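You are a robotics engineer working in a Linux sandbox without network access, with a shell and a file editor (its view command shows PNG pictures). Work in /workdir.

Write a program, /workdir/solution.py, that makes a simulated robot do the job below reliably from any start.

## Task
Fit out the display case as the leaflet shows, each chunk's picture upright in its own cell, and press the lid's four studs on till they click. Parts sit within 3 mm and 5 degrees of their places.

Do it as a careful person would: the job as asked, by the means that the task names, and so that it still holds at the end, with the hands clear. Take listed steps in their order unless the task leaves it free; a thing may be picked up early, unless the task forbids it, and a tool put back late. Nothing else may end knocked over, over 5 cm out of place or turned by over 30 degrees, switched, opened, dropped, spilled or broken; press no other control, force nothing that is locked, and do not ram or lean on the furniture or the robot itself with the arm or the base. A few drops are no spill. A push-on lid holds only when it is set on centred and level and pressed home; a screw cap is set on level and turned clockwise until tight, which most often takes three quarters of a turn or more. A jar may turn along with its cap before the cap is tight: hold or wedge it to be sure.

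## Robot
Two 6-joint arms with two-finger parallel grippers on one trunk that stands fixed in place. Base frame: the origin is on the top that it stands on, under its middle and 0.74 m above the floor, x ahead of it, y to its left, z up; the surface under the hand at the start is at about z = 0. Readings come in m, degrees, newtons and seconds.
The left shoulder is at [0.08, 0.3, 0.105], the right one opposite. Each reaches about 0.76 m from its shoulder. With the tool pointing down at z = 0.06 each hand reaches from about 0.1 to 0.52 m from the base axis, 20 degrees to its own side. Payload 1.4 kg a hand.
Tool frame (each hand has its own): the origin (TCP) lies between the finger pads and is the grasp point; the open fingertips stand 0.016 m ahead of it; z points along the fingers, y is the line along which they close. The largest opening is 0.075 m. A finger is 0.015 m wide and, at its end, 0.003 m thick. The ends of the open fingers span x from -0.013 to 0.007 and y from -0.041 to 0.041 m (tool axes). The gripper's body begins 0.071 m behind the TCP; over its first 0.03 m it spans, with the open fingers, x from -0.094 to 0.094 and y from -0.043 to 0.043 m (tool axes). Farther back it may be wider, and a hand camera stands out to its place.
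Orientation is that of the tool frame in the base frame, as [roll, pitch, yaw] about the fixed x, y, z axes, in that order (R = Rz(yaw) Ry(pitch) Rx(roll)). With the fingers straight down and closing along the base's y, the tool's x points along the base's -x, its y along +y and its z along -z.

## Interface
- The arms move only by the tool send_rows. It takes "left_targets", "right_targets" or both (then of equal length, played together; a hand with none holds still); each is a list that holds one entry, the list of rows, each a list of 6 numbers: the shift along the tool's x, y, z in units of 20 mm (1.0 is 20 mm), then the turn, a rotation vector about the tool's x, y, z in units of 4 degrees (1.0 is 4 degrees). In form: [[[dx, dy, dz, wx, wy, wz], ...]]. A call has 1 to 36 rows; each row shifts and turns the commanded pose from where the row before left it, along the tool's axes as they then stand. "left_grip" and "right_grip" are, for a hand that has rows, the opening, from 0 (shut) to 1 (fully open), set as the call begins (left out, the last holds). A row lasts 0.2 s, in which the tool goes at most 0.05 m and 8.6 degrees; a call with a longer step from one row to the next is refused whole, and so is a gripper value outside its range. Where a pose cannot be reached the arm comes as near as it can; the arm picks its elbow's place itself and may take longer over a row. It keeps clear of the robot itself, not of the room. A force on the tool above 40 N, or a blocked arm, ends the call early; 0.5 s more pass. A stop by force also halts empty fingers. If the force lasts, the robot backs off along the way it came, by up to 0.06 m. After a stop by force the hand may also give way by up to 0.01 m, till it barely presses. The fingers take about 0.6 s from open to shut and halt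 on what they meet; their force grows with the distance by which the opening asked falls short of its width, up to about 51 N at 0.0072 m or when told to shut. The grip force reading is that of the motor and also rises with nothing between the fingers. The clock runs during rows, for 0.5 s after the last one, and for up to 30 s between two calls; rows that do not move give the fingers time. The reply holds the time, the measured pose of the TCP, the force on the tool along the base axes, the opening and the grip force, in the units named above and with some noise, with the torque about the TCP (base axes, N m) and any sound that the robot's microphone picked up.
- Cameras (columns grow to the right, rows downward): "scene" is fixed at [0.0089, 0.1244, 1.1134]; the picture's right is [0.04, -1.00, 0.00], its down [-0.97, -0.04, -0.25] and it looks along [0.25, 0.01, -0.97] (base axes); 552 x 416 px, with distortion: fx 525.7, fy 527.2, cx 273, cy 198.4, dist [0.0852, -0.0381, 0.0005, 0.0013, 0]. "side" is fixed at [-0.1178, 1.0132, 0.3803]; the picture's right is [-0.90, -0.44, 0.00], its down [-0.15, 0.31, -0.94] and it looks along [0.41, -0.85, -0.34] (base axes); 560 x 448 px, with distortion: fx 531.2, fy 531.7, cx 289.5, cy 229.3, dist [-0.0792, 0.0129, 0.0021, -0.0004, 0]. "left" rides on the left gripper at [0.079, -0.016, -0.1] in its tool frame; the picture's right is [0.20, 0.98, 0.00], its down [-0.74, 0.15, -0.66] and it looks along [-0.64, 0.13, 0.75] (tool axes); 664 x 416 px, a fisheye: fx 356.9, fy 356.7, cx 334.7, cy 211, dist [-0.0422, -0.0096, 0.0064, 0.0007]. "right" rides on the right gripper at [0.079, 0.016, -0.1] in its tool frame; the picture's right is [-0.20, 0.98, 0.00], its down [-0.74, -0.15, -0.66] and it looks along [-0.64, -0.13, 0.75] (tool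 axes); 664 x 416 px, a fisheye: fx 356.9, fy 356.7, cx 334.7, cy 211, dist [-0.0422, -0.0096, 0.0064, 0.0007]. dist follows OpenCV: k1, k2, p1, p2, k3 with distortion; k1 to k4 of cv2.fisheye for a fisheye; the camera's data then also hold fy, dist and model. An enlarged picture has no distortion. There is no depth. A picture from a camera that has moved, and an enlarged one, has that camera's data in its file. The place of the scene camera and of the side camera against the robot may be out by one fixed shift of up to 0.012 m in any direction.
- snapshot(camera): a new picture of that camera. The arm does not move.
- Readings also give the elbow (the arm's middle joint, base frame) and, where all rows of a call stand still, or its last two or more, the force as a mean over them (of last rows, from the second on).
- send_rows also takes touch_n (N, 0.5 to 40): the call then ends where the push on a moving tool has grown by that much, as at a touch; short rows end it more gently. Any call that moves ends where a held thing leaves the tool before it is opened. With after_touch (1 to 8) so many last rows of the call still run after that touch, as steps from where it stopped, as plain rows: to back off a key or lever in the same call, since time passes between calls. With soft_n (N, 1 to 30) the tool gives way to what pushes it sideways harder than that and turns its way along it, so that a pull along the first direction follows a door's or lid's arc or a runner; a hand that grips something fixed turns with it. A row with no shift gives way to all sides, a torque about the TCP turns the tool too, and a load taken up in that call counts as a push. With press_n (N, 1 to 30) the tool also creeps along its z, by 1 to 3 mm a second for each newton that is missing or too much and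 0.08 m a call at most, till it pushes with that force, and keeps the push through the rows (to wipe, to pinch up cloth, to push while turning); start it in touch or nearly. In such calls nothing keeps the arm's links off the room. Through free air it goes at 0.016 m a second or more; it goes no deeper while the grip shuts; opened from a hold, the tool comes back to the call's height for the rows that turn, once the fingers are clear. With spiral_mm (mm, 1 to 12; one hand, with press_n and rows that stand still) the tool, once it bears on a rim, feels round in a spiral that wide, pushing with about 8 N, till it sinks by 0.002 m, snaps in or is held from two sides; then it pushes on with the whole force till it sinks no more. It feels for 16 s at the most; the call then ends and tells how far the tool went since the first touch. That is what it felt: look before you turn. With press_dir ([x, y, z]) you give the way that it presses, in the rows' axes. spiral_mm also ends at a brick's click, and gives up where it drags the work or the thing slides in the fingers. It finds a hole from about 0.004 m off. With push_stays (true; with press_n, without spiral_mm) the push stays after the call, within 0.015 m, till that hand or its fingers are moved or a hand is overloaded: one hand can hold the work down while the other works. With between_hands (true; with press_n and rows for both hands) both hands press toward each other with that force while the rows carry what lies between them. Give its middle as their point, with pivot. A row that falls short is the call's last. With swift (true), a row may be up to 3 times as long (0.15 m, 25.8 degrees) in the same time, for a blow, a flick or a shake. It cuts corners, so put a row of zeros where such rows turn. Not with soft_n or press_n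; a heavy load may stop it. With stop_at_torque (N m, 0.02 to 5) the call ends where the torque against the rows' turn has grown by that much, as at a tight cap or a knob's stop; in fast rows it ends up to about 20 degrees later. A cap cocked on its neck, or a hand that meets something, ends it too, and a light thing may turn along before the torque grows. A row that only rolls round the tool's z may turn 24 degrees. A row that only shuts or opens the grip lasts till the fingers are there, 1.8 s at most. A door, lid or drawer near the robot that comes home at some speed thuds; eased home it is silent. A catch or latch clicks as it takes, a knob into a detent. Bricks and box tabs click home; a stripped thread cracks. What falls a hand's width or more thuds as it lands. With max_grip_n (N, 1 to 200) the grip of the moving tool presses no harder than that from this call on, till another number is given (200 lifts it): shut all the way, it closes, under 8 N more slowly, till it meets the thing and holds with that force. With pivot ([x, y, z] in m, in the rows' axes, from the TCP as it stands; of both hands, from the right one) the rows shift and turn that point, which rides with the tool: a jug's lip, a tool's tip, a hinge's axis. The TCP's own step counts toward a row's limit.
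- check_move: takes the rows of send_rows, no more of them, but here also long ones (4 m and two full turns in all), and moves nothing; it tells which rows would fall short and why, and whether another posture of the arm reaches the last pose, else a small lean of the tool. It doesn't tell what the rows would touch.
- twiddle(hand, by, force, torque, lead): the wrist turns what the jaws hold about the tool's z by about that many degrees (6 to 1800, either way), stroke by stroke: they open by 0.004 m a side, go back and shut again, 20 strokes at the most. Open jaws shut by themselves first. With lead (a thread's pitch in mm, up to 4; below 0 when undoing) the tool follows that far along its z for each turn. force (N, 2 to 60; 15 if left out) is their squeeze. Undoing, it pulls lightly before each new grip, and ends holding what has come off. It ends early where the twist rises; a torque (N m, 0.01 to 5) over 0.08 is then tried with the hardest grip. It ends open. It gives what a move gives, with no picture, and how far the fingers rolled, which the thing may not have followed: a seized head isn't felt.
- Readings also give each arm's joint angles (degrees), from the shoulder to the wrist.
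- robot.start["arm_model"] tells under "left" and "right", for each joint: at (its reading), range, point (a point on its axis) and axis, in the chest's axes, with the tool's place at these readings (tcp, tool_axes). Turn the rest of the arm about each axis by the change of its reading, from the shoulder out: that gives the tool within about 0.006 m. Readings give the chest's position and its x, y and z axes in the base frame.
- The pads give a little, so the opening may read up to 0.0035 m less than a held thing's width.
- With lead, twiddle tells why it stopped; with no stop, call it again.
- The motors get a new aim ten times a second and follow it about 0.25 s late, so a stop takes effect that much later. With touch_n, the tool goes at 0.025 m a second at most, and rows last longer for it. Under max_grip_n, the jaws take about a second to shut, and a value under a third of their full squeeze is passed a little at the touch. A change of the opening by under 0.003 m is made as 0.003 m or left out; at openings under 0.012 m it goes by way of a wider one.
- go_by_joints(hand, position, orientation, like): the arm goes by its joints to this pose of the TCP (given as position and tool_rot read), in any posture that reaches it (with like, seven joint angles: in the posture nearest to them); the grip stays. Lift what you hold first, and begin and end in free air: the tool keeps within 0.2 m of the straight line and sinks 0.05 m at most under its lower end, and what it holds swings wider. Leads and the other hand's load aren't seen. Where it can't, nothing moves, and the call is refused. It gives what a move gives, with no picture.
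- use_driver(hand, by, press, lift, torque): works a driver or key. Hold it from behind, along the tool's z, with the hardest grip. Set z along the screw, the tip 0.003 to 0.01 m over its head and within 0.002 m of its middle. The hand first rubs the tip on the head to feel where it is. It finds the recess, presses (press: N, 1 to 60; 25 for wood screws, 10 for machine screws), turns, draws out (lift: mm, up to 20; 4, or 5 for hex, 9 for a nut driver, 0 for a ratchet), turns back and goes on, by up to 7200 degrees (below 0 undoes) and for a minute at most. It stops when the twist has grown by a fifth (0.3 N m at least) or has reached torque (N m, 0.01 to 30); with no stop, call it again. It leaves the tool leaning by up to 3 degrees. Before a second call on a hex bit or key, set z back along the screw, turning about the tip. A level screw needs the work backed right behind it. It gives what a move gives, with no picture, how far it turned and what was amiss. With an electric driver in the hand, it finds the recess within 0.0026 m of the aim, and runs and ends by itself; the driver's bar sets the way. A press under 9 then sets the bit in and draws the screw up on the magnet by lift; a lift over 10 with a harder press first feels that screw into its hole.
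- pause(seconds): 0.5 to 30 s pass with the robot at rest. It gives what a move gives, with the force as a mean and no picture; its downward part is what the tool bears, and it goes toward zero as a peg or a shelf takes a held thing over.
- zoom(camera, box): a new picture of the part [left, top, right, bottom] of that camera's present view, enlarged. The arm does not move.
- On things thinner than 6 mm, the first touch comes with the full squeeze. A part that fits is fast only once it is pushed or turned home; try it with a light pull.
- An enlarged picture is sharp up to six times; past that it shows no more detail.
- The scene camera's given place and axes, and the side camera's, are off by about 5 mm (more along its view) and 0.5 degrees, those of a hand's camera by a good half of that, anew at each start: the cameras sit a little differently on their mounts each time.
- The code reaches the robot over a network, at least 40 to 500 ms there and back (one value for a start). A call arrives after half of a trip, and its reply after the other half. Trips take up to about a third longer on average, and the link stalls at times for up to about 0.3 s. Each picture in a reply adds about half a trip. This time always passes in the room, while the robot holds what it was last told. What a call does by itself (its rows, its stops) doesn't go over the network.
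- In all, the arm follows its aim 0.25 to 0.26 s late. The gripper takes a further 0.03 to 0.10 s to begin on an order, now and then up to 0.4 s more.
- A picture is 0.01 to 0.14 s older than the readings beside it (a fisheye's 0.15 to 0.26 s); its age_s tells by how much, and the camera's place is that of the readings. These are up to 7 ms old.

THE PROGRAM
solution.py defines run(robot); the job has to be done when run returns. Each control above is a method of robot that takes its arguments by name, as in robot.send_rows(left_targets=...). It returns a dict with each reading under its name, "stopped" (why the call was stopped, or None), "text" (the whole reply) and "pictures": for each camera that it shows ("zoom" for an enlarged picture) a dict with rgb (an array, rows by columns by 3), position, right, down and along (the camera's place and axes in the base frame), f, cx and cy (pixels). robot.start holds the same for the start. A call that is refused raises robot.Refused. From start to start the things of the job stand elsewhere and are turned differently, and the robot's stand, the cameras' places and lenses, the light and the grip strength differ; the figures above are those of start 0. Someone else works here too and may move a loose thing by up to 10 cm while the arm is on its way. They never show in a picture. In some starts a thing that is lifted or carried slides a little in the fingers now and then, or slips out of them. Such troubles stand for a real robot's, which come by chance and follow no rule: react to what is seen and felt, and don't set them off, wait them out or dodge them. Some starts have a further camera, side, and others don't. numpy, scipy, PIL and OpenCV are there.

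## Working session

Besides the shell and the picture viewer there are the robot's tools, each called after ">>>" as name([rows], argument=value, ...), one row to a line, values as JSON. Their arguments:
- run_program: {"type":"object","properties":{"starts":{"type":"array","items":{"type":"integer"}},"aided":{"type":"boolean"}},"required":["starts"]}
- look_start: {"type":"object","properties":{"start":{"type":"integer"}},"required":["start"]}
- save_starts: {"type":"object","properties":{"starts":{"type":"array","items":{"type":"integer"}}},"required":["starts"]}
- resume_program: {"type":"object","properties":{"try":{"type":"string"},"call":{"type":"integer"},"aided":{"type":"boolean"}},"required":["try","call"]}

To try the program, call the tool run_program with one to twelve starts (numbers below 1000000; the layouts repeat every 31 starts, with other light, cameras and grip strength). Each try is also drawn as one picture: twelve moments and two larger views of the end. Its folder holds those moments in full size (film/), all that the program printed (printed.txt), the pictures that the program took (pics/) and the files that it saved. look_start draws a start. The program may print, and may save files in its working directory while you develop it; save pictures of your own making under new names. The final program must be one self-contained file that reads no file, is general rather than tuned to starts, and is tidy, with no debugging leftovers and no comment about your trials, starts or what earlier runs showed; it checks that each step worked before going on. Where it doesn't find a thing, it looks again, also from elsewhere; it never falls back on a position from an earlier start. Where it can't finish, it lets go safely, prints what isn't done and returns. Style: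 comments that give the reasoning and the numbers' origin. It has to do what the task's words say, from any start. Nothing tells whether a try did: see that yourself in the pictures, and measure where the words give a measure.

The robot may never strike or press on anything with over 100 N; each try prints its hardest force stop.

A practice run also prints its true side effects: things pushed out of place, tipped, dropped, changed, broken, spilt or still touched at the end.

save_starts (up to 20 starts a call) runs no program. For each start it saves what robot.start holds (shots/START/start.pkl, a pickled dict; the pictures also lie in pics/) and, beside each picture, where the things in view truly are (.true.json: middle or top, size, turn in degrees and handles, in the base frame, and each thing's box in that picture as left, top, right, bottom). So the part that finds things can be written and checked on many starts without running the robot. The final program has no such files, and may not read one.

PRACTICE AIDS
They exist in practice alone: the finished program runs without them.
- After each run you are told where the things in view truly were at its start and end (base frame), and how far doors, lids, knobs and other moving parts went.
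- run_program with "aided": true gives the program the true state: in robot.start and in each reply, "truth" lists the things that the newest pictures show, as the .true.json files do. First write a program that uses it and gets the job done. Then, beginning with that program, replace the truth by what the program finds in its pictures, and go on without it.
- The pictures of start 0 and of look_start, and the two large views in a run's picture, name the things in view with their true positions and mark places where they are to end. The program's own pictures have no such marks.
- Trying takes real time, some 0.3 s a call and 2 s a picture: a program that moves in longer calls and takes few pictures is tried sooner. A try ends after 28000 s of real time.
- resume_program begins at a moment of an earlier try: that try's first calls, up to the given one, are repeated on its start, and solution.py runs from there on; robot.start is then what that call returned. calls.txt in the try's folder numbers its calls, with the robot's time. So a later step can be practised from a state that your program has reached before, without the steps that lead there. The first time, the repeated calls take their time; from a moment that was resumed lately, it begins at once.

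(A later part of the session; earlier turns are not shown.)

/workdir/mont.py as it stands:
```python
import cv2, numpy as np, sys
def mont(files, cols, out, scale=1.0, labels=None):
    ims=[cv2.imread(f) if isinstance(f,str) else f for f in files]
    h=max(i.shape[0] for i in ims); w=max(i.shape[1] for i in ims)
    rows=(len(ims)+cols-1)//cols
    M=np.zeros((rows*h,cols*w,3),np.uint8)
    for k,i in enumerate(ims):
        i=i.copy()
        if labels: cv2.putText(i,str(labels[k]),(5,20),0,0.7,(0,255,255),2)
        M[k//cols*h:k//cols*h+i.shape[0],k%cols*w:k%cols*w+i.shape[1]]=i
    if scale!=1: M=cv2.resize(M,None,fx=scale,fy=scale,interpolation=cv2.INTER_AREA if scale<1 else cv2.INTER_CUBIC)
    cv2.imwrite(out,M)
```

```bash
cd /workdir && cat src/80_parts*; cat exp/e18.py 2>/dev/null; cat build.sh
```

```text
# ---------------------------------------------------------------- the parts and the ways to hold them

HALF_TURN = standing(0, 0, np.pi)
BOTH_WAYS = [(0, 0), (180, 0)]


def grip_set(yaws, tilts, tip_height, contact=(-0.5, 10.5), offsets=(0,)):
    """Tool poses over the spot where a part lies, and a cost for each; yaws are (degrees, cost) pairs. The hand only ever
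    tilts about the line along which it closes, so the pads stay upright. The pads' point contact (x, z in mm) lies over
    the part's middle, or by an offset nearer the camera; the fingers' lowest corner is at tip_height."""
    grips, costs = [], []
    for (yaw, cost), tilt, offset in itertools.product(yaws, tilts, offsets):
        R = about(1, np.pi - tilt * DEG)
        lowest = min((R @ [x, 0, 15.5])[2] for x in (FINGER_EDGE, -5.5))
        place = np.array([-offset - (R @ [contact[0], 0, contact[1]])[0], 0, tip_height - lowest]) * MM
        grips.append(standing(0, 0, yaw * DEG) @ pose(place, R))
        costs.append(cost + (tilt / 22) ** 2 + abs(abs(offset) - abs(offsets[0])) / 50)
    return np.array(grips), np.array(costs)


def taking_over(held, grips):
    """The cost of each of these grips, on a part that the other hand holds with the grip held, for being near that hand."""
    balls = hand_balls("left", 0.03)
    points = balls[:, :3] @ grips[:, :3, :3].transpose(0, 2, 1) + grips[:, None, :3, 3]
    room = (hand_shape(0.044).clearance(held, points) - balls[:, 3]).min(1)
    return np.where(room > 8 * MM, 2 * np.maximum(1 - room / 0.03, 0), np.inf)


class Lie:
    """A way in which a part may lie: turned by R and showing this shape. grips are tool poses in the part's frame,
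    width is the range of what the fingers then close on, and opening what they come with."""

    def __init__(self, shape, width, opening, grips, costs, R=np.eye(3)):
        self.shape, self.width, self.opening, self.costs, self.T = shape, width, opening, costs, shape.resting(R)
        self.grips = inverse(self.T) @ grips


class Tipped(Lie):
    """A round part on its side (90 degrees), on its bevel (135) or on its head (180)."""

    def __init__(self, shape, angle, width, opening):
        R, yaws = about(1, angle * DEG), [(yaw, 0) for yaw in range(0, 360, 30 if angle == 180 else 180)]
        tip_height = carry(shape.resting(R), shape.middle)[2] / MM - 6.2
        super().__init__(shape, width, opening, *grip_set(yaws, range(-35, 56, 5), tip_height, (1, 12.5)), R)

    def every_way(self, spot):
        return [(spot @ standing(0, 0, yaw * DEG) @ self.T, self, 15 * DEG) for yaw in range(0, 360, 45)]

    def rolled(self, grip):
        """The hand can tilt over by 75 degrees without meeting the table; let go so, the part topples on to its next face."""
        ways = [self.shape.resting(self.T[:3, :3] @ turn(angle * DEG * grip[:3, 1])) for angle in (-75, 75)]
        return min(ways, key=lambda T: 2 * lean_of(T) - lean_of(T @ grip))

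    def can_roll(self, grip):
        T = self.rolled(grip) @ grip
        return -36 < np.arctan2(-T[2, 0], -T[2, 2]) / DEG < 51


class Cornered(Lie):
    """A round part in a tight or far spot, from which a hand that may come from any side, and also lean sideways,
    can lift it into the open."""

    def __init__(self, usual, width, opening):
        plain, costs = grip_set([(yaw, 0) for yaw in range(0, 360, 15)], range(-35, 56, 5), 1.5, (-1, 11))
        leans = np.array([0, -10, 10, -18, 18, -25, 25]) * DEG      # any more, and the upper finger misses a stud
        grips = [pose((opening / 2 + 3 * MM) * abs(np.sin(lean)) * UP, turn(np.cross(grip[:3, 1], UP) * lean)) @ grip
                 for lean in leans for grip in plain]
        costs = np.add.outer((leans / (15 * DEG)) ** 2, costs / 2).ravel()
        super().__init__(usual.shape, width, opening, np.array(grips), costs, usual.T[:3, :3])
        self.usual = usual


class Part(Thing):
    """A thing to be fitted. seats are its allowed poses on its site, the case or a pin; depth is how far it goes straight
    down into them. gives tells how far closing fingers may shift it (mm) and turn it about each axis (degrees)."""

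    symmetric, gives, tolerance = True, (1.0, 0.7, 0.7, 1.0), np.array([6, 6, 9]) * MM
    weight = 0.7        # newtons, as a hand feels it

    def __init__(self, name, site, seat):
        super().__init__(site.belief, name, self.upright.shape)
        self.site, self.seat, self.lie, self.fitted = site, seat, self.upright, False

    @property
    def seats(self):
        return [self.seat, self.seat @ HALF_TURN][:1 + self.symmetric]

    @property
    def fitting_costs(self):
        """The cost of fitting it with each of its grips."""
        return self.upright.costs / 2

    def homes(self):
        return [self.site.T @ self.seat] * self.handled

    def ways_to_take(self):
        """Each time a lie, an opening and a cost. Where there is little room, the fingers may come barely open."""
        return [(self.lie, self.lie.opening, 0), (self.lie, self.lie.width[1] + MM, 3)]

    def settle_in(self, planned):
        """Closing fingers draw a part to their middle and may turn it a little."""
        self.local = shifted(self.local, [0, -carry(self.local, self.shape.middle)[1], 0])
        self.loosen(self.gives[0] * MM, np.array(self.gives[1:]) * DEG)

    def correct(self, change):
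        turns = not isinstance(self.shape, Turned)      # a round part's turn is mine to choose
        super().correct(change * [1, 1, 1, 1, 1, turns])


def divider_lies(shape, tip_height, offset, flat_shape, flat_offsets):
    """A divider is held by its faces. When it lies flat it can only be taken by its edges, beside its notches."""
    by_faces = grip_set(BOTH_WAYS, range(-30, 36, 5), tip_height, offsets=[offset])
    by_edges = grip_set(BOTH_WAYS, range(-20, 21, 10), 0.6, (0.7, 13), np.outer(flat_offsets, [1, -1]).ravel())
    return Lie(shape, (3 * MM, 8 * MM), 0.02, *by_faces), Lie(flat_shape, (0.025, 0.031), 0.044, *by_edges, about(0, np.pi / 2))


class Divider(Part):
    depth, enough, pitch, vague, yaws = 0.036, 0.45, 3 * MM, 2, np.arange(0, 180, 3) * DEG

    def __init__(self, name, case, seat, rack, groove):
        super().__init__(name, case, seat)
        self.rack, self.groove, self.reach = rack, groove, self.shape.high[0] + 0.015
        self.reset(rack, groove, spread([1.0 * MM, 0.3 * MM, 0.3 * MM], [1.0 * DEG, 0.1 * DEG, 0.2 * DEG]))

    def homes(self):
        return super().homes() + [self.rack.T @ self.groove]

    def slats(self, picture, area, half_width, level):
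        stencil = functools.partial(slat_stencil, self.shape.high[0] / MM, half_width)
        return sweep(picture, stencil, level, self.reach, self.pitch, self.yaws, area)

    def guesses(self, picture, area):
        return self.slats(picture, area, 4, DIVIDER_HEIGHT)

    def fallen_spots(self, picture, area):
        return self.slats(picture, area, 13, 6 * MM)

    def lies_at(self, spot):
        return [(spot @ way @ self.flat.T, self.flat, 2 * DEG) for way in (np.eye(4), HALF_TURN)]

    def settle_in(self, planned):
        super().settle_in(planned)
        if self.lie is self.upright:        # its faces lie on the pads
            self.assume(self.parent, planned, [0.1, 0.3 * MM, 0.1], [0.5 * DEG, 1.0, 0.3 * DEG])
        else:
            self.loosen(0, [4 * DEG, DEG, DEG])


class LongDivider(Divider):
    # Held between the middle notch and the next.
    upright, flat = divider_lies(LONG_DIVIDER, 12, -18, LONG_FLAT, (22, 48, 92, 120))


class ShortDivider(Divider):
    # Held off its middle, so that the fingers end up beside the long divider.
    upright, flat = divider_lies(SHORT_DIVIDER, 14, 27, SHORT_FLAT, (30, 15, 52))


class RoundPart(Part):
    def ways_to_take(self):
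        if isinstance(self.lie, Cornered):
            self.lie = self.lie.usual
        opening = self.any_width[1] + 3.5 * MM if self.lie is self.upright else self.lie.opening
        return super().ways_to_take() + [(Cornered(self.lie, self.any_width, opening), opening, 3.5)]

    def fallen_spots(self, picture, area):
        return Thing.guesses(self, picture, area)

    def lies_at(self, spot):
        return [(spot, self.upright, 1.0), (spot @ self.on_head.T, self.on_head, 1.0), *self.on_side.every_way(spot)]


class ChunkPart(RoundPart):
    stencil, level, reach, pitch, enough, symmetric = staticmethod(chunk_stencil), 0.01, 0.027, 3 * MM, 0.45, False
    depth, gives, tolerance = 0.036, (1.5, 1.5, 1.5, 7.0), np.array([1.5, 1.5, 5]) * MM
    on_side, on_head = (Tipped(LUMP, angle, (0.025, 0.039), 0.054) for angle in (90, 180))
    any_width = 0.018, 0.042
    favour = 1.0        # if its picture shows, that settles it

    def __init__(self, colour, case, seat):
        # Its flattest sides are those above and below the picture.
        grips = grip_set(BOTH_WAYS + [(90, 0.5), (270, 0.5)], range(-30, 51, 5), 4, (-2.5, 8))
        self.upright = Lie(Chunk(colour), (0.025, 0.039), 0.052, *grips)
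        super().__init__(f"{colour} chunk", case, seat)

    def guesses(self, picture, area):
        return [standing(*picture.on_level(uv, CHUNK_HEIGHT)[:2], yaw)
                for _, colour, uv, yaw in chunks_in(picture, *area.ravel()) if colour == self.upright.shape.colour]

    def fallen_spots(self, picture, area):
        """Among other things it is no lump on the mat, but its picture may show."""
        near = inverse(picture.T) @ standing(*self.T[:2, 3])
        T, _ = self.upright.shape.search(picture, near, 0.13, np.arange(0, 360, 12) * DEG)
        return [picture.T @ T] + super().fallen_spots(picture, area)

    def confirm(self, picture):
        """On its side, its outline is the same either way round; the end that faces the camera is painted or not."""
        if self.lie is self.on_side:
            near_end = CHUNK_HEIGHT * ((inverse(self.T) @ picture.T)[2, 3] > CHUNK_HEIGHT / 2)
            tints = tint(picture.sample(picture.pixel(carry(self.T, level_grid(8, MM, near_end)))))
            if (length(tints.std((0, 1))) > 0.18) != (near_end > 0):
                self.rest_at(self.T @ pose(CHUNK_HEIGHT * UP, about(0, np.pi)), 3 * MM, 5 * DEG)


def shows_brass(picture, T, shape):
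    tints = tint(picture.sample(picture.pixel(carry(T, shape.spread_points(0.6, 4 * MM)))))
    return brass_like(tints, reddest=0.65).mean() > 0.2         # from close by, its shaded side looks redder


class LidPart(Part):
    stencil, level, reach, pitch, enough, depth = staticmethod(brass_stencil), 0.0135, 0.024, 2 * MM, 0.4, 0.03
    least, weight = 60, 2.7
    upright = Lie(LID, (0.017, 0.024), 0.04, *grip_set([(yaw, 0) for yaw in range(0, 360, 30)], range(-10, 41, 5), 7))
    fitting_costs = 2 * upright.costs       # seen from a hand that tilts much, it mirrors the room and hides the case

    def guesses(self, picture, area):
        for knob in super().guesses(picture, area):
            yaw, haze = lid_yaw(picture, knob[:3, 3])
            if haze > 0.2:
                yield knob @ standing(0, 0, yaw)

    fallen_spots = guesses

    def lies_at(self, spot):
        return [(spot, self.upright, 3 * DEG)]

    def shows_colour(self, picture, T):
        """Much of its outline also fits the bare case, or the lid itself shifted along a side; the knob does not."""
        return shows_brass(picture, T, LID.knob)


class Stud(RoundPart):
    stencil, level, reach, pitch, enough, depth = staticmethod(brass_stencil), 0.008, 0.024, 2 * MM, 0.45, 0.02
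    upright = Lie(STUD, (0.012, 0.018), 0.032, *grip_set([(yaw, 0) for yaw in range(0, 360, 15)], range(-30, 56, 5), 4))
    on_side, on_bevel, on_head = (Tipped(STUD, angle, (0.012, 0.018), 0.032) for angle in (90, 135, 180))
    any_width = 0.012, 0.022
    # Unless the wrist is right over the stud, a push winds up its soft joints, and at the click they kick the case.
    fitting_costs = upright.costs / 2 + (((upright.grips @ [-0.0445, 0, -0.2, 1])[:, :2] / 0.04) ** 2).sum(1)

    @property
    def seats(self):
        return [self.seat @ standing(0, 0, yaw * DEG) for yaw in range(0, 360, 15)]

    def lies_at(self, spot):
        return super().lies_at(spot) + self.on_bevel.every_way(spot)

    def shows_colour(self, picture, T):
        return shows_brass(picture, T, STUD)

    def could_be(self, picture, T, share, others):
        """So small an outline also fits many a corner of other things, but a stud stands by itself."""
        alone = all(shape.clearance(place, carry(T, STUD.middle[None]))[0] > 0.012 for shape, place in others)
        return self.handled or (alone and (picture.camera == "scene" or share > 0.75))


# dividers only: each is stood on the mat a few times; one is knocked over; one is dropped
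import traceback
_rng=np.random.default_rng(int(time.time()*1000)%100000)
_w=Arm.withdraw; _k={'on':False}
def withdraw(self,rise):
    if _k['on'] and not self.load and self.T[2,3]<0.045:
        _k['on']=False; log('KNOCK'); T=self.T; s=_rng.choice([-1,1])
        self.move(shifted(T,0.008*UP),shifted(T,0.008*UP+s*0.018*T[:3,1]),shifted(T,0.02*UP+s*0.018*T[:3,1]),shifted(T,0.02*UP)); rise=0
    return _w(self,rise)
Arm.withdraw=withdraw
def aside(job,part,knock):
    if part.parent is job.rack: part.known=True; job.regroup()
    arm=job.fetch(part); _k['on']=knock; job.set_aside(arm); log('STOOD',part.name,part.known,sorted(tr(part.name[:4]),key=lambda x:length(x[0]-part.T[:3,3]))[:1])
def run(robot):
    try:
        job=Job(robot); job.calibrate_scene_camera(job.lenses["scene"])
        for arm in job.arms: job.calibrate_camera(arm)
        job.persist(job.survey); job.persist(job.find_front)
        for k,part in enumerate(job.dividers[:3]):
            for j in range(3): job.persist(aside,job,part,j==2 and k<2)
            job.persist(job.install,part)
        log('DONE')
    except Exception: log(traceback.format_exc())
#!/bin/bash
# build.sh final | exp-name
cd /workdir
if [ "$1" = final ]; then cat src/*.py | grep -v '^ *trace(' > ${2:-solution.py}; python -m py_compile ${2:-solution.py}
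else cat src/*.py exp/trace.py exp/$1.py > solution.py; python -m py_compile solution.py; fi
```

```bash
cd /workdir && cat lg.sh; cat fits.py; ./lg.sh 067_start155 "" 200 200 | grep -v " fit " | tail -110
```

```text
#!/bin/bash
# lg.sh run from-pattern [n] [width]  (F=1 shows fits)
sed -n "/$2/,\$p" runs/$1/log.txt | grep -v "in hand\|^ *[~^]*$\|^    [a-z]\|${F:+XXXX}fit#" | sed 's/ sd .*//; s/  */ /g; s/_grip//; s/stopped in row \([0-9]*\) ([a-z]* hand): the force on the tool changed.*/RESET\1/' | cut -c1-${4:-150} | head -${3:-60}
import sys,pickle,cv2,glob
from mont import mont
def load(run):
    f=open(glob.glob(f'runs/{run}/fits.pkl')[0],'rb'); D={}
    try:
        while True: x=pickle.load(f); D[x[0]]=x
    except EOFError: return D
if __name__=='__main__':
    ims=[];lab=[];H=330; cols=3
    for a in sys.argv[1:]:
        if a.startswith('H'): H=int(a[1:])
        elif a.startswith('C'): cols=int(a[1:])
        elif '_' in a: D=load(a); r=a.split('start')[1]
        else:
            for j in D[int(a)][2]:
                i=cv2.imdecode(j,1); ims.append(cv2.resize(i,(i.shape[1]*H//i.shape[0],H),interpolation=cv2.INTER_AREA)); lab.append(f'{r} #{a} '+D[int(a)][1])
    mont(ims,min(cols,len(ims)),'v/a.png',1,lab)sed: -e expression #1, char 0: no previous regular expression
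```

```bash
cd /workdir && F=1 ./lg.sh 067_start155 "KNOCK" 130 190
```

```text
 147 68 KNOCK
 148 69 send l 7 {} [371.7 349.1 43.3] F [-1.56, 0.02, -0.41] gap 0.0202 
 149 70 send l 8 {} [366.8 346.1 100.8] F [0.29, 0.26, -0.63] gap 0.0202 
 150 71 fit#38 long divider left 1 share 0.54 n 62 d [-0. 0.14 -0.04 -1.9 -0.02 -0.25]
 150 71 STOOD long divider False [([0.35, 0.354, 0.003], -150.0, 90)]
 152 72 send l 12 {} [253.5 451.9 166.7] F [0.24, -0.37, 0.63] gap 0.0202 
 156 78 fit#39 long divider scene 1 share 0.04 n 11 d [-2.8 3.04 -0.27 -0.19 -0.78 -1.33]
 156 78 fit#40 long divider scene 1 share 0.13 n 16 d [-3.01 -7.9 -0. 1. -0.67 -0.49]
 156 78 fit#41 long divider scene 1 share 0.56 n 190 d [-1.86 -1.83 0.25 0.13 0.01 -0.35]
 156 78 fit#42 long divider scene 1 share 0.71 n 272 d [ 1.71 -0.62 -0.25 -0.01 -0.33 -0.06]
 156 78 fit#43 long divider scene 1 share 0.94 n 365 d [-1.56 -0.44 0.2 0.01 -0.33 0.05]
 156 78 fit#44 long divider scene 1 share 0.40 n 154 d [ -1.58 -0.05 8.22 -27.01 0.07 -1.46]
 156 78 fit#45 long divider scene 1 share 0.50 n 189 d [ -1.66 2.17 -11.29 26.44 0.77 -0.89]
 156 78 FOUND long divider ['flat'] [351.33 354.21 3. ] z [-0.49 0.87 -0. ] x [-0.87 -0.49 0. ] TRUE [([0.35, 0.354, 0.003], -150.0, 90)]
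 156 78 plan long divider at [0.36 0.34 0. ] taking 1.85 direct 2.85 left tilt 0 None
 158 79 send l 13 {'left': 0.59} [390.3 365.3 104. ] F [-0.85, -0.2, 0.01] gap 0.0442 
 159 80 fit#46 long divider left 1 share 0.93 n 196 d [-5.24 -0.17 4.88 -0.28 0.21 -0.61]
 159 80 surprise 4.2758770535240975
 159 80 surprise 3.885130820751849
 159 80 fit#47 long divider left 1 share 0.93 n 196 d [-0.07 -0.22 0.07 -0.02 -0.06 0.02]
 159 80 fit#48 long divider left 1 share 0.93 n 196 d [-0.07 -0.22 0.07 -0.02 -0.06 0.02]
 159 80 fit#49 long divider left 1 share 0.64 n 134 d [-0.13 -0.02 -0.07 0.01 -0.06 -0.01]
 159 80 FOUND long divider ['flat'] [351.81 354.61 2.98] z [-0.49 0.87 0. ] x [-0.87 -0.49 0. ] TRUE [([0.35, 0.354, 0.003], -150.0, 90)]
 160 81 send l 9 {} [392.3 372.8 27.6] F [-0.17, -0.13, 0.35] gap 0.0442 
 161 82 fit#50 long divider left 1 share 0.86 n 184 d [-1.92 0.72 3.2 -0.31 0.24 0.08]
 162 83 send l 6 {} [391.5 376. 16.3] F [1.25, 0.6, 6.19] gap 0.0442 
 162 84 send l 4 {} [391.9 374.7 16.1] F [-0.8, 0.64, 7.84] gap 0.0442 
 162 84 at grasp [-0.1 -0.35 -1.84 -0.01 0.07 -0.21]
 164 85 send l 5 {'left': 0.0} [392.3 374. 15.8] F [0.12, 0.22, 7.92] gap 0.0268 
 166 86 send l 11 {} [393.6 374. 96.2] F [0.26, -0.17, -1.23] gap 0.0268 
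 166 86 meeting 2.969809734559216 [238.11 43.6 145.94 48.95 30.13 35.63] [-73.73 -14.33 113.99 46. -7.8 61.28] [ 37.9 11.22 101.78 37.16 -49.23 28.49]
 173 87 send l 27 {} [200.5 11. 172.5] F [0.44, -1.22, 0.87] gap 0.0268 
 173 88 fit#51 long divider left 1 share 0.78 n 93 d [ 0.05 0.43 0.42 -2.16 -0.64 0.41]
 177 89 send r 16 {'right': 0.4} [284.5 -30.5 206.9] F [-1.77, 0.02, -0.78] gap 0.0304 
 177 90 fit#52 long divider right 1 share 0.96 n 162 d [-3.18 6.64 1.89 -1.27 0.48 1.01]
 179 91 send r 7 {} [267.9 -7.4 203.6] F [2.06, 0.38, 0.65] gap 0.0304 
 180 92 fit#53 long divider right 1 share 0.85 n 106 d [-6.34 -1.63 -5.39 1.31 1.28 0.11]
 180 92 surprise 3.705539209120307
 180 92 surprise 3.5016959931717313
 181 93 send r 7 {} [260.3 10. 181.3] F [-1.28, -0.75, -0.98] gap 0.0304 
 182 94 fit#54 long divider right 1 share 0.74 n 111 d [-2.4 0.69 4.28 1.92 0.26 -0.13]
 184 95 send r 7 {} [251.8 32.9 164.8] F [0.86, -0.16, 0.65] gap 0.0304 
 185 96 send r 4 {} [253.1 33.7 162.4] F [-1.46, -0.53, -0.14] gap 0.0304 
 185 96 at grasp [-0.09 -0.33 0.8 -0. 0.03 0.01]
 187 97 send r 5 {'right': 0.0} [253.7 34.2 163.1] F [-0.72, -1.13, -0.29] gap 0.0053 
 188 98 send l 5 {'left': 0.59} [200.6 10.5 172.7] F [0.06, -1.12, 0.73] gap 0.044 
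 190 99 send l 8 {} [183.4 43.3 229.6] F [0.67, 0.53, -0.93] gap 0.044 
 195 100 send l 26 {} [298.7 344.1 167.7] F [0.23, 0.02, 0.1] gap 0.044 
 198 101 send r 13 {} [360.1 97.4 101.4] F [-1.4, -3.12, 0.14] gap 0.0053 
 199 102 fit#55 case right 1 share 0.83 n 415 d [-2.06 2.96 -4.2 0.01 -1.8 0.44]
 199 102 fit#56 long divider right 1 share 0.75 n 64 d [-4.42 0.16 6.8 -0.54 -0.3 -0. ]
 203 103 send r 17 {} [381.7 92.4 57.9] F [0.7, 0.9, 0.6] gap 0.0053 
 204 104 fit#57 case right 1 share 0.99 n 490 d [-0.65 -0.53 0.49 0.01 -0.65 0.09]
 204 104 fit#58 long divider right 1 share 0.72 n 62 d [-0.51 0.1 0.3 -0.13 0.02 -0.05]
 204 104 line up [-2.14 -2.86 30.96 -0.54 0.13 -0.5 ] 4.074730779595833
 207 105 send r 14 {} [385.4 96.2 64.5] F [-1.6, -2.6, 0.4] gap 0.0053 
 207 106 fit#59 case right 1 share 0.97 n 481 d [-0.99 1.03 -0.64 0.19 -0.44 -0.12]
 208 106 fit#60 long divider right 1 share 0.74 n 64 d [-0.32 0.03 0.11 -0.1 0.09 -0.05]
 208 106 line up [ 0.78 1.76 38.1 0.26 -0.5 0.03] 1.8416203484176377
 210 107 send r 14 {} [383.2 92.8 56.8] F [1.6, 2.4, 0.1] gap 0.0053 
 211 108 fit#61 case right 1 share 0.99 n 492 d [-0.43 -0.07 0.45 0. -0.24 -0.09]
 211 108 fit#62 long divider right 1 share 0.69 n 60 d [-0.1 0.03 0.05 -0.05 0.02 -0. ]
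 211 108 line up [-2.24 -1.89 30.07 -0.39 0.28 0.13] 2.2493825515795263
 214 109 send r 14 {} [386.2 95.4 61.8] F [-0.3, 0.3, 0.3] gap 0.0053 
 215 110 fit#63 case right 1 share 0.98 n 484 d [-0.06 0.22 0.13 0.06 -0.23 -0.04]
 215 110 fit#64 long divider right 1 share 0.72 n 62 d [-0.11 0.01 0.03 -0.05 0.05 -0.02]
 215 110 line up [ 0.93 0.9 35.01 0.17 -0.22 0.11] 1.1578689477639679
 221 111 send r 36 {} [387.8 95.2 55.1] F [-2.5, -3.1, -0.2] gap 0.0053 
 228 112 send r 28 {} [387.9 96.3 48.2] F [3.3, 1.6, 3.1] gap 0.0053 
 228 112 shallow [ 3.1 1.25 21.5 0.4 0.1 0.06]
 233 113 send r 21 {'press_n': 4} [388.9 96.6 36.6] F [-0.08, -0.43, 4.19] gap 0.0053 
 234 114 fit#65 case right 1 share 0.97 n 462 d [ 1.41 -1.07 -1.37 0.2 -0.37 0.11]
 234 114 fit#66 long divider right 1 share 0.19 n 16 d [-0.11 -0.14 0.95 -0.06 0.9 0.15]
 234 114 fit#67 long divider right 1 share 0.54 n 52 d [ 1.82 -0.22 1.47 -0.05 7.54 -0.04]
 234 114 after wiggle [ 7.55 0.32 12.62 0.81 6.37 -0.07]
 236 115 send r 6 {} [388. 95. 53.3] F [-1.94, -2.71, -0.03] gap 0.0053 
 237 116 send r 6 {} [387.7 95.5 74.3] F [-1.54, -2.94, -0.11] gap 0.0053 
 239 117 send r 5 {} [377.9 102.1 70.3] F [0.6, 0.63, -0.16] gap 0.0053 
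 242 118 send r 15 {'press_n': 6} [378.2 101.7 44.2] F [1.11, 1.31, 2.08] gap 0.0053 
 243 119 send r 12 {'touch_n': 0.5} [377.4 102. 44.1] F [-1.9, -1.2, 0.9] gap 0.0053 RESET2
 243 119 level [-2.92 0.27 -9.12 -0.14 0.52 0.13]
 244 120 send r 4 {} [379.5 103.3 49.9] F [-1.32, -2.58, -0.65] gap 0.0053 
 247 121 send r 14 {} [379.3 94.4 49.1] F [-0.7, -1.0, -0.4] gap 0.0053 
 248 122 fit#68 case right 1 share 0.95 n 412 d [-1.76 0.69 1.21 -0.09 -0.07 -0.13]
 248 122 fit#69 long divider right 1 share 0.43 n 39 d [-2.17 0.18 -2.21 0.11 0.84 0.47]
 248 122 fit#70 long divider right 1 share 0.71 n 68 d [ 6.03 -0.09 -6.76 -0.2 3.79 0.14]
 248 122 line up [ 2.88 -0.6 25.01 -0.46 3.88 0.15] 5.096597499536226
 251 123 send r 14 {} [376.5 95.8 59.3] F [-1.3, -1.5, -0.9] gap 0.0053 
 252 124 fit#71 case right 1 share 0.89 n 382 d [-0.12 -0.54 0.53 -0.09 -0.17 0.02]
 252 124 fit#72 long divider right 1 share 0.68 n 65 d [ 0.33 -0.09 -0.14 -0.1 0.05 0.01]
 252 124 line up [ 1.94 0.19 35.38 -0.03 -0.17 -0.22] 1.9531411251932362
 254 125 send r 14 {} [373.9 94.8 56.4] F [0.6, 0.3, 0.2] gap 0.0053 
 255 126 fit#73 case right 1 share 0.91 n 405 d [ 0.19 -0.3 0.48 -0.03 -0.1 0.05]
 255 126 fit#74 long divider right 1 share 0.68 n 66 d [ 0.99 -0.07 -0.07 -0.11 0.04 -0.02]
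 255 126 line up [ 0.11 -0.89 32.31 -0.26 -0.08 0.01] 0.9005344348223835
 261 127 send r 36 {} [378.4 95.1 52.8] F [-0.8, -1.3, 0.3] gap 0.0053 
 267 128 send r 28 {} [377.4 97.1 46.9] F [2.4, 2.5, 2.3] gap 0.0053 
 267 128 shallow [ 3.72 1.76 23.16 0.68 -0.34 -0.09]
 272 129 send r 21 {'press_n': 4} [377.1 97.6 35.3] F [0.14, 0.13, 5.25] gap 0.0053 
 273 130 fit#75 case right 1 share 0.52 n 258 d [ 0.51 -1.12 -0.31 0.18 -0.1 -0.08]
 273 130 fit#76 case right 1 share 0.51 n 260 d [ 0.4 -1.11 -0.11 0.41 -0.11 -0.08]
 273 130 fit#77 long divider right 1 share 0.08 n 7 d [-0.03 -0.14 0.34 -0.02 0.34 -0.01]
 273 130 fit#78 long divider right 1 share 0.94 n 49 d [-2.27 -0.14 2.02 0.01 6.71 0.17]
 273 130 after wiggle [ 1.69 1.15 13.86 0.92 6.11 0.19]
 275 131 send r 6 {} [376.5 95.3 48.1] F [0.12, 0.05, 0.07] gap 0.0053 
 277 132 send r 6 {} [377. 95.1 68.5] F [-0.01, -0.47, 0.22] gap 0.0053 
 278 133 send r 5 {} [372.3 103.5 68.7] F [1.22, 2.23, 0.23] gap 0.0053 
 281 134 send r 15 {'press_n': 6} [373. 104.2 40.8] F [0.17, 0.28, 2.34] gap 0.0053 
 282 135 send r 12 {'touch_n': 0.5} [372.5 104.6 40.9] F [-2.1, -2.8, -0.1] gap 0.0053 RESET2
 282 135 level [-1.76 2.17 -8.64 0.33 0.1 0.43]
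 284 136 send r 4 {} [373.3 103.9 44.5] F [-0.43, -0.64, 0.12] gap 0.0053 
 287 137 send r 14 {} [374.7 96.4 49. ] F [-0.3, -1.4, 0.2] gap 0.0053 
 287 138 fit#79 case right 1 share 0.87 n 263 d [-1.53 0.49 1.06 0. -0.03 -0.18]
 287 138 fit#80 long divider right 1 share 0.09 n 3 d [-0.04 0.07 -0.88 0. -0.07 0. ]
 287 138 fit#81 long divider right 1 share 0.97 n 64 d [-4.78 -0.07 -6.79 0.01 4.41 -0.09]
 287 138 line up [-5.03 0.35 28. -0.24 4.34 0.03] 5.422795841794059
 290 139 send r 14 {} [378.7 95.9 54.5] F [1.2, 1.7, 0.1] gap 0.0053 
 291 140 fit#82 case right 1 share 0.86 n 254 d [-0.71 0.15 0.7 -0.03 -0.14 -0.07]
 292 140 fit#83 long divider right 1 share 0.80 n 53 d [-1.55 -0.07 0.06 0.01 0.04 -0.08]
 292 140 line up [-1.34 -0.7 33.25 0.07 0.15 -0.07] 1.3460155193014967
 298 141 send r 36 {} [383.9 97. 50.6] F [-0.3, 0.2, 0.5] gap 0.0053 
 304 142 send r 28 {} [383. 98.4 46.1] F [1.1, -0.5, 1.8] gap 0.0053 
 304 142 shallow [ 3.7 1.28 25.24 0.11 -0.29 0.03]
 310 143 send r 21 {'press_n': 4} [382.6 98.8 44.3] F [0.18, -2.36, 4.05] gap 0.0053 
 310 144 fit#84 case right 1 share 0.84 n 244 d [ 1.95 -0.69 -0.77 0.06 -0.22 0.27]
 310 144 fit#85 long divider right 1 share 0.97 n 73 d [-0.23 -0.01 0.57 0.03 2.48 -0.04]
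 310 144 after wiggle [ 4.79 0.95 24.67 0.37 1.16 -0.2 ]
 312 145 send r 5 {} [381.9 98.2 48.1] F [-0.49, -1.5, 0.13] gap 0.0053 
 313 146 send r 5 {} [381.6 97.6 53.9] F [0.25, 0.05, 0.02] gap 0.0053 
 314 147 send r 4 {} [378.1 104. 57.6] F [0.86, 1.85, 0.09] gap 0.0053 
```

```bash
cd /workdir && export OMP_NUM_THREADS=1 PYTHONPATH=.:$PYTHONPATH && python fits.py 067_start155 51 52 53 54 56 64 67 74 83 H330 C3
```

```text
(no output)
```

View /workdir/v/a.png

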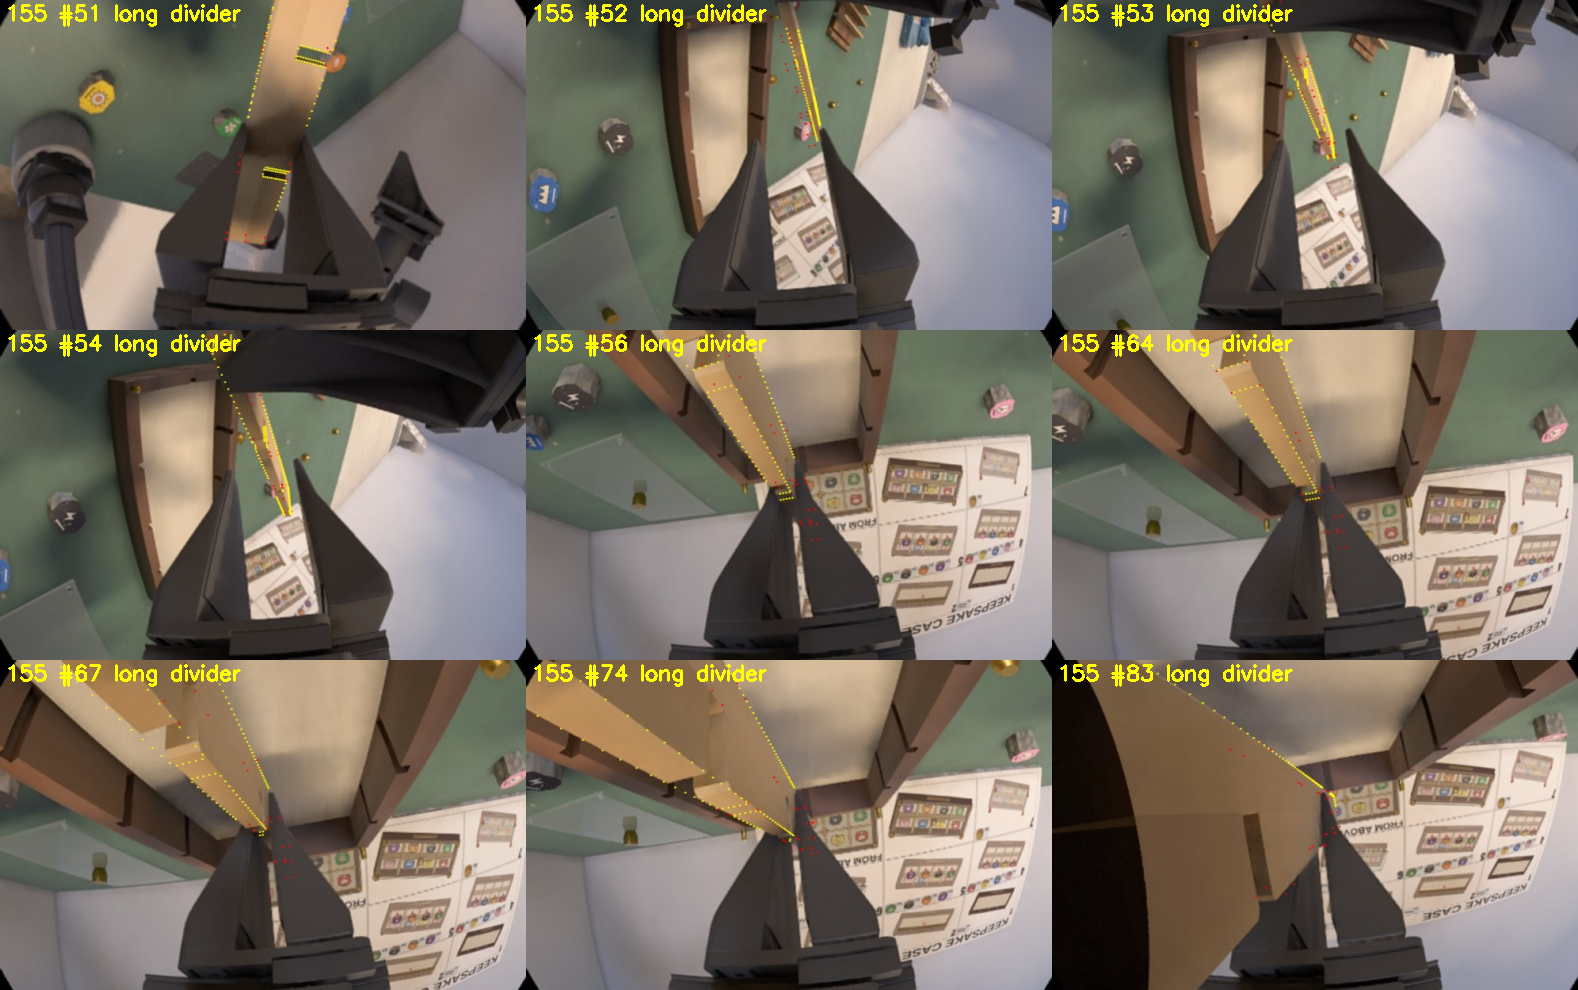

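```bash
cd /workdir && F=1 ./lg.sh 067_start152 "SETBACK#3" 400 170 | grep -v " send \|case " | head -90
```

```text
 378 197 SETBACK#3 the short divider 1 was not where it had been @ install place fetch take_up take sight_part expect
 379 197 plan short divider 1 at [0.4 0.49 0. ] taking 1.93 direct 5.44 left tilt 10 None
 381 199 fit#114 short divider 1 left 1 share 0.79 n 65 d [-0.01 0.08 0.15 0.02 -0.07 -0. ]
 382 201 fit#115 short divider 1 left 1 share 0.63 n 72 d [-0.09 -0.1 0.59 0.03 -0.05 -0.06]
 382 201 fit#116 short divider 1 left 1 share 0.63 n 72 d [-0.16 0.04 0.61 0.25 -0.04 -0.05]
 383 202 at grasp [-0.39 0.94 -0.31 0.07 -0.36 0.13]
 387 204 meeting 3.429160181945521 [278.23 51.14 150.85 37.01 18.88 -7.54] [-18.99 11.96 102.78 47.55 49.33 -40.39] [ 41.61 9.56 91.96 56.14 -30.54 58.88]
 392 206 fit#117 short divider 1 left 1 share 0.75 n 56 d [-0.23 0.24 0.46 1.13 0.11 -0.13]
 396 208 fit#118 short divider 1 right 1 share 0.66 n 69 d [-0.02 -0.69 0.21 -2.2 0.34 0.76]
 398 210 fit#119 short divider 1 right 1 share 0.79 n 81 d [ 0.54 0.03 -0.43 -0.61 0.51 0.12]
 401 212 fit#120 short divider 1 right 1 share 0.88 n 90 d [-0.23 0.06 -0.78 0.3 0.94 0.14]
 402 213 at grasp [-0.29 -0.42 0.46 -0.04 0.07 0.1 ]
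 407 216 SETBACK#4 the short divider 1 cannot be fitted as it is held @ install place bring
 415 219 fit#121 short divider 1 right 1 share 0.98 n 50 d [ 1.85 -0.2 0.89 -0.37 -1.35 0.11]
 423 225 fit#122 short divider 1 right 1 share 0.81 n 118 d [-1.68 -0.87 -0.45 0.19 -0.78 0.56]
 423 225 plan short divider 1 at [ 0.19 -0.04 0. ] taking 0.00 direct 0.00 left tilt 0 None
 429 228 fit#123 short divider 1 left 1 share 0.72 n 91 d [-7.49 0.58 1.13 -0.23 0.31 -0.43]
 431 230 fit#124 short divider 1 left 1 share 0.84 n 97 d [-1.55 -0.71 0.17 -0.25 -0.12 -0.42]
 433 232 at grasp [ 0.45 -0.19 0.5 -0.01 -0.2 -0.15]
 441 236 fit#126 short divider 1 left 1 share 0.90 n 43 d [-0.63 0.11 -0.08 0.22 -0.35 -0.21]
 445 238 fit#128 short divider 1 left 1 share 0.75 n 38 d [-0.19 -0.01 -0.14 0.35 0.13 -0.1 ]
 445 238 line up [-1.18 -0.72 33.7 -0.04 -0.14 -0.62] 1.400568430119509
 449 240 fit#130 short divider 1 left 1 share 0.73 n 37 d [-0.1 -0.06 -0.1 0.14 0.12 -0.06]
 449 240 line up [-0.32 -0.15 33.53 0.13 0.16 -0.14] 0.36954553591180556
 464 242 shallow [ 0.03 1.05 20.85 0.03 -0.55 0.35]
 470 244 fit#132 short divider 1 left 1 share 0.87 n 29 d [-0.11 -0.03 0.14 0.08 -0.03 -0.02]
 470 244 after wiggle [ 0.08 0.39 11.65 0.12 -0.07 0.05]
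 478 247 fit#134 short divider 1 left 1 share 0.88 n 29 d [-0.14 -0.03 -0. 0.1 0.13 -0.03]
 478 247 after wiggle [-0.09 0.27 11.72 0.01 -0.29 0.04]
 486 250 fit#136 short divider 1 left 1 share 0.89 n 29 d [-0.1 -0.02 0.04 0.11 0.04 0.01]
 486 250 after wiggle [-0.02 0.22 11.53 0.05 -0.27 0.02]
 496 255 level [-0.71 -0.05 -2.18 0.03 -0.15 0.23]
 501 258 fit#138 short divider 1 left 1 share 0.75 n 38 d [-0.47 -0.22 -0.13 0.15 -0.35 0.02]
 501 258 line up [-0.67 0.37 35.29 -0.06 -0.32 -0.16] 0.8383484658824047
 516 260 shallow [-1.08 0.7 22.29 0.04 -0.23 0.19]
 524 262 fit#140 short divider 1 left 1 share 0.83 n 33 d [-0.87 -0.11 0.3 -0.09 -1.84 0.36]
 524 262 after wiggle [-1.58 0.43 19.76 -0.01 -1.35 0.11]
 533 267 level [-1.58 0.23 2.33 -0.15 0.04 0.32]
 538 270 fit#142 short divider 1 left 1 share 0.62 n 33 d [ 0.22 0.18 0.39 -0.15 -0.52 0.21]
 538 270 fit#143 short divider 1 left 1 share 0.72 n 37 d [ 1.88 0.08 3.94 0.09 -4.11 0.01]
 538 270 line up [ 1.95 -0.02 39.19 -0.2 -4.11 -0.15] 2.1270223078204142
 542 272 fit#145 short divider 1 left 1 share 0.67 n 35 d [-0.01 -0.07 -0.01 0.08 -0.07 -0.13]
 542 272 line up [ 0.54 0.23 33.75 0.16 -0.11 -0.01] 0.539223699235522
 559 274 shallow [ 0.37 0.81 26.43 0.04 -1.03 -0.12]
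 565 276 fit#147 short divider 1 left 1 share 0.76 n 38 d [ 1.06 0.03 1.16 0.18 -1.93 -0.14]
 565 276 after wiggle [ 0.89 0.57 25.93 0.27 -1.53 -0.12]
 575 281 level [-0.56 -0.37 -0.24 -0.05 -0.32 -0.18]
 580 284 fit#149 short divider 1 left 1 share 0.69 n 36 d [-0.31 -0.09 0.01 -0.09 -0.2 -0.02]
 580 284 line up [-0.37 -0.48 35.01 -0.3 0.17 0.03] 0.5171450926072111
 596 286 shallow [-0.36 0.59 21.11 0.05 -0.4 0.16]
 603 288 fit#151 short divider 1 left 1 share 0.77 n 27 d [ 0.02 -0.05 0.04 -0.03 -0.24 -0.01]
 603 288 after wiggle [-0.74 -0.04 13.62 0.12 -0.37 0.07]
 612 291 fit#153 short divider 1 left 1 share 0.77 n 27 d [ 0.08 -0. 0.11 0.01 -0.25 -0.02]
 612 291 after wiggle [-0.64 -0.04 13.7 0.03 -0.63 0.05]
 620 294 fit#155 short divider 1 left 1 share 0.76 n 27 d [ 0.1 -0.03 0.11 0.03 -0.26 -0.05]
 620 294 after wiggle [-0.61 -0.08 13.83 -0.05 -0.8 -0.04]
 631 299 level [-1.02 -0.32 -0.16 0.05 0.12 0.25]
 632 300 SETBACK#5 the short divider 1 did not go down into its slots @ install place slot_in
 638 304 fit#157 short divider 1 left 1 share 0.76 n 37 d [ 0.21 -0.02 0.09 -0. -0.33 0.02]
 643 306 fit#159 short divider 1 left 1 share 0.64 n 33 d [-0.16 -0.01 0.03 -0.02 -0.1 0.02]
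 643 306 fit#160 short divider 1 left 1 share 0.64 n 33 d [-0.14 -0.01 -0. -0.02 -0.12 0.02]
 643 306 line up [ 0.86 -0.81 33.41 0. -0.28 -0.22] 1.0551628393775139
 661 308 shallow [-0.96 -0.18 19.71 0.14 -0.25 -0.18]
 667 310 fit#162 short divider 1 left 1 share 0.74 n 26 d [ 0.01 -0.07 0.17 -0.03 -0.53 -0.04]
 667 310 after wiggle [-0.66 -0.16 13.46 0.02 -0.61 -0.08]
 676 313 fit#164 short divider 1 left 1 share 0.76 n 26 d [ 0.16 -0.04 0.22 -0.01 -0.57 -0.03]
 676 313 after wiggle [-0.66 -0.19 13.85 -0.07 -0.95 -0.09]
 684 316 fit#166 short divider 1 left 1 share 0.75 n 27 d [ 0.07 -0.01 0.08 0.01 -0.31 -0.03]
 684 316 after wiggle [-0.54 -0.18 13.79 -0.17 -1.16 -0.12]
 695 321 level [-0.87 -0.42 -0.06 -0.07 -0.14 0.17]
 701 324 fit#168 short divider 1 left 1 share 0.69 n 34 d [-0.1 -0.01 -0.02 0.04 -0.08 -0. ]
 701 324 line up [ 0.32 0.93 34.74 0.08 -0.06 -0.2 ] 1.1538797194652162
 717 326 shallow [-1.24 0.56 23.39 0.29 -0.43 -0.06]
 724 328 fit#170 short divider 1 left 1 share 0.78 n 31 d [ 0.09 -0.08 0.72 -0.27 -1.99 0.2 ]
 724 328 after wiggle [-1.3 0.11 21.74 -0.07 -1.13 0.1 ]
 734 333 level [-2.6 0.2 1.43 -0.01 0.28 0.29]
 739 336 fit#172 short divider 1 left 1 share 0.78 n 39 d [ 0.7 0.13 0.76 -0.16 -1.17 0.02]
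 739 336 line up [ 0.1 1.05 35.08 0.21 -0.81 -0.24] 1.3245946286855477
 744 338 fit#174 short divider 1 left 1 share 0.75 n 37 d [ 0.1 0.09 0.52 -0.02 -0.75 -0. ]
 744 338 line up [ 0.26 0.88 34.77 0.24 -0.55 -0.06] 0.9459822577380866
 761 340 shallow [-2.66 -0.45 23.42 -0.16 -0.13 0.05]
 768 342 fit#176 short divider 1 left 1 share 0.69 n 29 d [-0.43 0.15 -0.11 0.05 1.6 -0.11]
 768 342 after wiggle [-2.74 0.02 23.14 -0.05 1.27 0.01]
 778 347 level [-1.76 -0.88 -1.35 -0.04 -0.07 0.31]
 783 350 fit#178 short divider 1 left 1 share 0.71 n 36 d [ 0.02 -0.09 -0.16 -0.03 -0.09 0.03]
 783 350 line up [ 1.04 1.07 33.71 -0.07 -0.05 -0.46] 1.6188699505444824
 787 352 fit#180 short divider 1 left 1 share 0.76 n 38 d [ 0.07 -0.05 -0.13 -0.01 -0.09 0.02]
 787 352 line up [-0.51 0.3 34.6 0.23 0.11 0.06] 0.5116216162410897
 806 354 shallow [-0.78 0.35 20.83 0.13 -0.2 0.11]
 814 356 fit#182 short divider 1 left 1 share 0.76 n 26 d [ 0.15 -0.01 0.06 0.02 -0.15 0.02]
```

```bash
cd /workdir && export OMP_NUM_THREADS=1 PYTHONPATH=.:$PYTHONPATH && F=1 ./lg.sh 067_start152 "KNOCK" 120 190 | grep -v " send \|case " | head -50; python fits.py 067_start152 126 132 136 H330 C3
```

```text
 164 72 KNOCK
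 167 75 fit#53 long divider left 1 share 0.25 n 32 d [ 0.03 1.57 0.2 -0.8 0.02 -0.06]
 167 75 STOOD long divider False [([0.142, 0.512, 0.003], 119.0, 90)]
 173 81 fit#54 long divider scene 1 share 0.03 n 6 d [-4.8 1.83 -0.41 -0.13 -0.33 0.79]
 173 81 fit#55 long divider scene 1 share 0.13 n 38 d [-5.97 -0.27 -0.18 0.03 -0.85 -0.22]
 173 81 fit#56 long divider scene 1 share 0.36 n 99 d [-0.82 17.16 -0.6 0. 0.05 -0.31]
 173 81 fit#57 long divider scene 1 share 0.64 n 210 d [ 2.52 0.06 -0.37 -0.03 -0.31 0. ]
 173 81 fit#58 long divider scene 1 share 0.93 n 307 d [-1.31 2.36 0.73 0.02 -0.28 -0.21]
 174 81 FOUND long divider ['flat'] [137.37 513.62 3.01] z [-0.87 -0.5 -0. ] x [ 0.5 -0.87 -0. ] TRUE [([0.142, 0.512, 0.003], 119.0, 90)]
 174 81 plan long divider at [0.15 0.52 0. ] taking 1.79 direct 4.29 left tilt 0 None
 177 83 fit#59 long divider left 1 share 0.95 n 193 d [-4.07 -0.16 -0.8 0.17 0.26 -0.63]
 177 83 fit#60 long divider left 1 share 0.95 n 193 d [-0.07 -0.19 -0.01 -0.01 0.04 -0.05]
 177 83 fit#61 long divider left 1 share 0.95 n 193 d [-0.07 -0.19 -0.01 -0.01 0.04 -0.05]
 177 83 fit#62 long divider left 1 share 0.62 n 126 d [ 0.05 0.07 0.04 -0. 0.05 0.01]
 177 83 FOUND long divider ['flat'] [136.66 514.07 3. ] z [-0.87 -0.5 -0. ] x [ 0.5 -0.87 -0. ] TRUE [([0.142, 0.512, 0.003], 119.0, 90)]
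 179 85 fit#63 long divider left 1 share 0.83 n 174 d [-1.35 0.2 -0.67 0.07 -0.13 -0.25]
 180 86 at grasp [-0.04 -0.08 -0.77 0.02 -0.07 -0.14]
 184 88 meeting 3.303744385606757 [253.97 60.16 141.75 57.71 -4.51 26.67] [-79.32 -23.64 131.7 38.7 -18.93 90.37] [ 38.21 14.14 96.72 39.88 -49.89 20.33]
 195 91 fit#64 long divider left 1 share 0.85 n 89 d [ 0.53 0.4 -0.25 -1.57 0.46 0.36]
 199 93 fit#65 long divider right 1 share 0.82 n 143 d [ 1.41 -4.36 -0.1 0.53 1.08 -3.34]
 201 95 fit#66 long divider right 1 share 0.81 n 132 d [0.66 0.38 3.89 0.99 0.7 0.23]
 204 97 fit#67 long divider right 1 share 0.80 n 107 d [-0.06 0.32 3.93 0.15 0.09 0.07]
 206 99 at grasp [ 0.42 0.06 -0.32 0.01 0.06 -0.2 ]
 212 102 SETBACK#1 the long divider cannot be fitted as it is held @ install place bring
 212 102 SETBACK#2 the long divider cannot be fitted as it is held @ install place bring
 224 105 fit#68 long divider right 1 share 0.96 n 52 d [-2.42 0.12 0.99 -0.34 -0.51 -0.19]
 234 111 fit#69 long divider right 1 share 0.63 n 121 d [-0.55 -3.82 -0.14 0.34 1.32 -0.4 ]
 240 117 fit#70 long divider scene 1 share 0.03 n 7 d [-4.39 2.19 -0.36 -0.17 -0.39 1.11]
 240 117 fit#71 long divider scene 1 share 0.13 n 38 d [-6.22 -0.32 -0.09 -0.03 -0.81 -0.2 ]
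 240 117 fit#72 long divider scene 1 share 0.98 n 314 d [-0.35 -1.86 -0.16 -0.01 -0.01 -1.51]
 240 117 fit#73 long divider scene 1 share 0.41 n 152 d [ 5.28 -0.35 0.08 13.28 0.59 -0.11]
 240 117 fit#74 long divider scene 1 share 0.45 n 159 d [ -6.94 0.18 -0.91 -13.29 0.59 0.13]
 240 117 FOUND long divider ['upright'] [143.36 -72.46 14. ] z [-0. 0. 1.] x [ 0.88 0.48 -0. ] TRUE [([0.144, -0.073, 0.014], -152.0, 0)]
 240 117 plan long divider at [ 0.14 -0.07 -0. ] taking 0.00 direct 0.00 left tilt 0 None
 243 119 fit#75 long divider left 1 share 0.68 n 109 d [-3.54 3.56 -1.42 0.56 -0.08 -0.17]
 243 119 fit#76 long divider left 1 share 0.68 n 108 d [-0.07 -0.04 -0.06 0.04 -0.07 0.04]
 244 119 fit#77 long divider left 1 share 0.27 n 38 d [-4.19 0.03 9.14 -0. -0.04 0. ]
 244 119 fit#78 long divider left 1 share 0.33 n 47 d [-6.51 -0.15 -9.16 -0.02 -0.04 0. ]
 244 119 FOUND long divider ['upright'] [142.82 -72.26 13.99] z [-0. -0. 1.] x [0.88 0.48 0. ] TRUE [([0.144, -0.073, 0.014], -152.0, 0)]
 245 121 fit#79 long divider left 1 share 0.88 n 102 d [-2.16 -0.2 1.32 -0.03 0.09 -0.27]
 247 123 at grasp [-0.07 0.86 0.56 -0.03 0.01 -0.11]
 259 127 fit#81 long divider left 1 share 0.83 n 49 d [-1.49 0.59 2.89 0.79 0.66 -0.03]
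 264 129 fit#83 long divider left 1 share 0.79 n 47 d [-0.35 -0.05 0.35 0.21 0.36 0.02]
 264 129 line up [ 1.27 0.27 34.84 0.27 0.13 -0.56] 1.6232104294225074
 268 131 fit#85 long divider left 1 share 0.80 n 48 d [-0.48 -0.05 0.43 0.16 0.31 0.03]
 268 131 line up [-0.15 -0.73 34.04 0.02 0.17 0.05] 0.8565494932108921
 285 133 shallow [-0.82 -0.1 20.02 -0.29 0.88 0.3 ]
 293 135 fit#87 long divider left 1 share 0.77 n 46 d [-0.22 -0.07 0.03 0.09 0.49 -0.01]
 293 135 after wiggle [-0.87 -0.02 -0.27 0.24 0.68 0.1 ]
 300 140 fit#89 long divider left 1 share 0.46 n 38 d [ 0.49 -0.44 0.08 -0.04 -0. -0.1 ]
```

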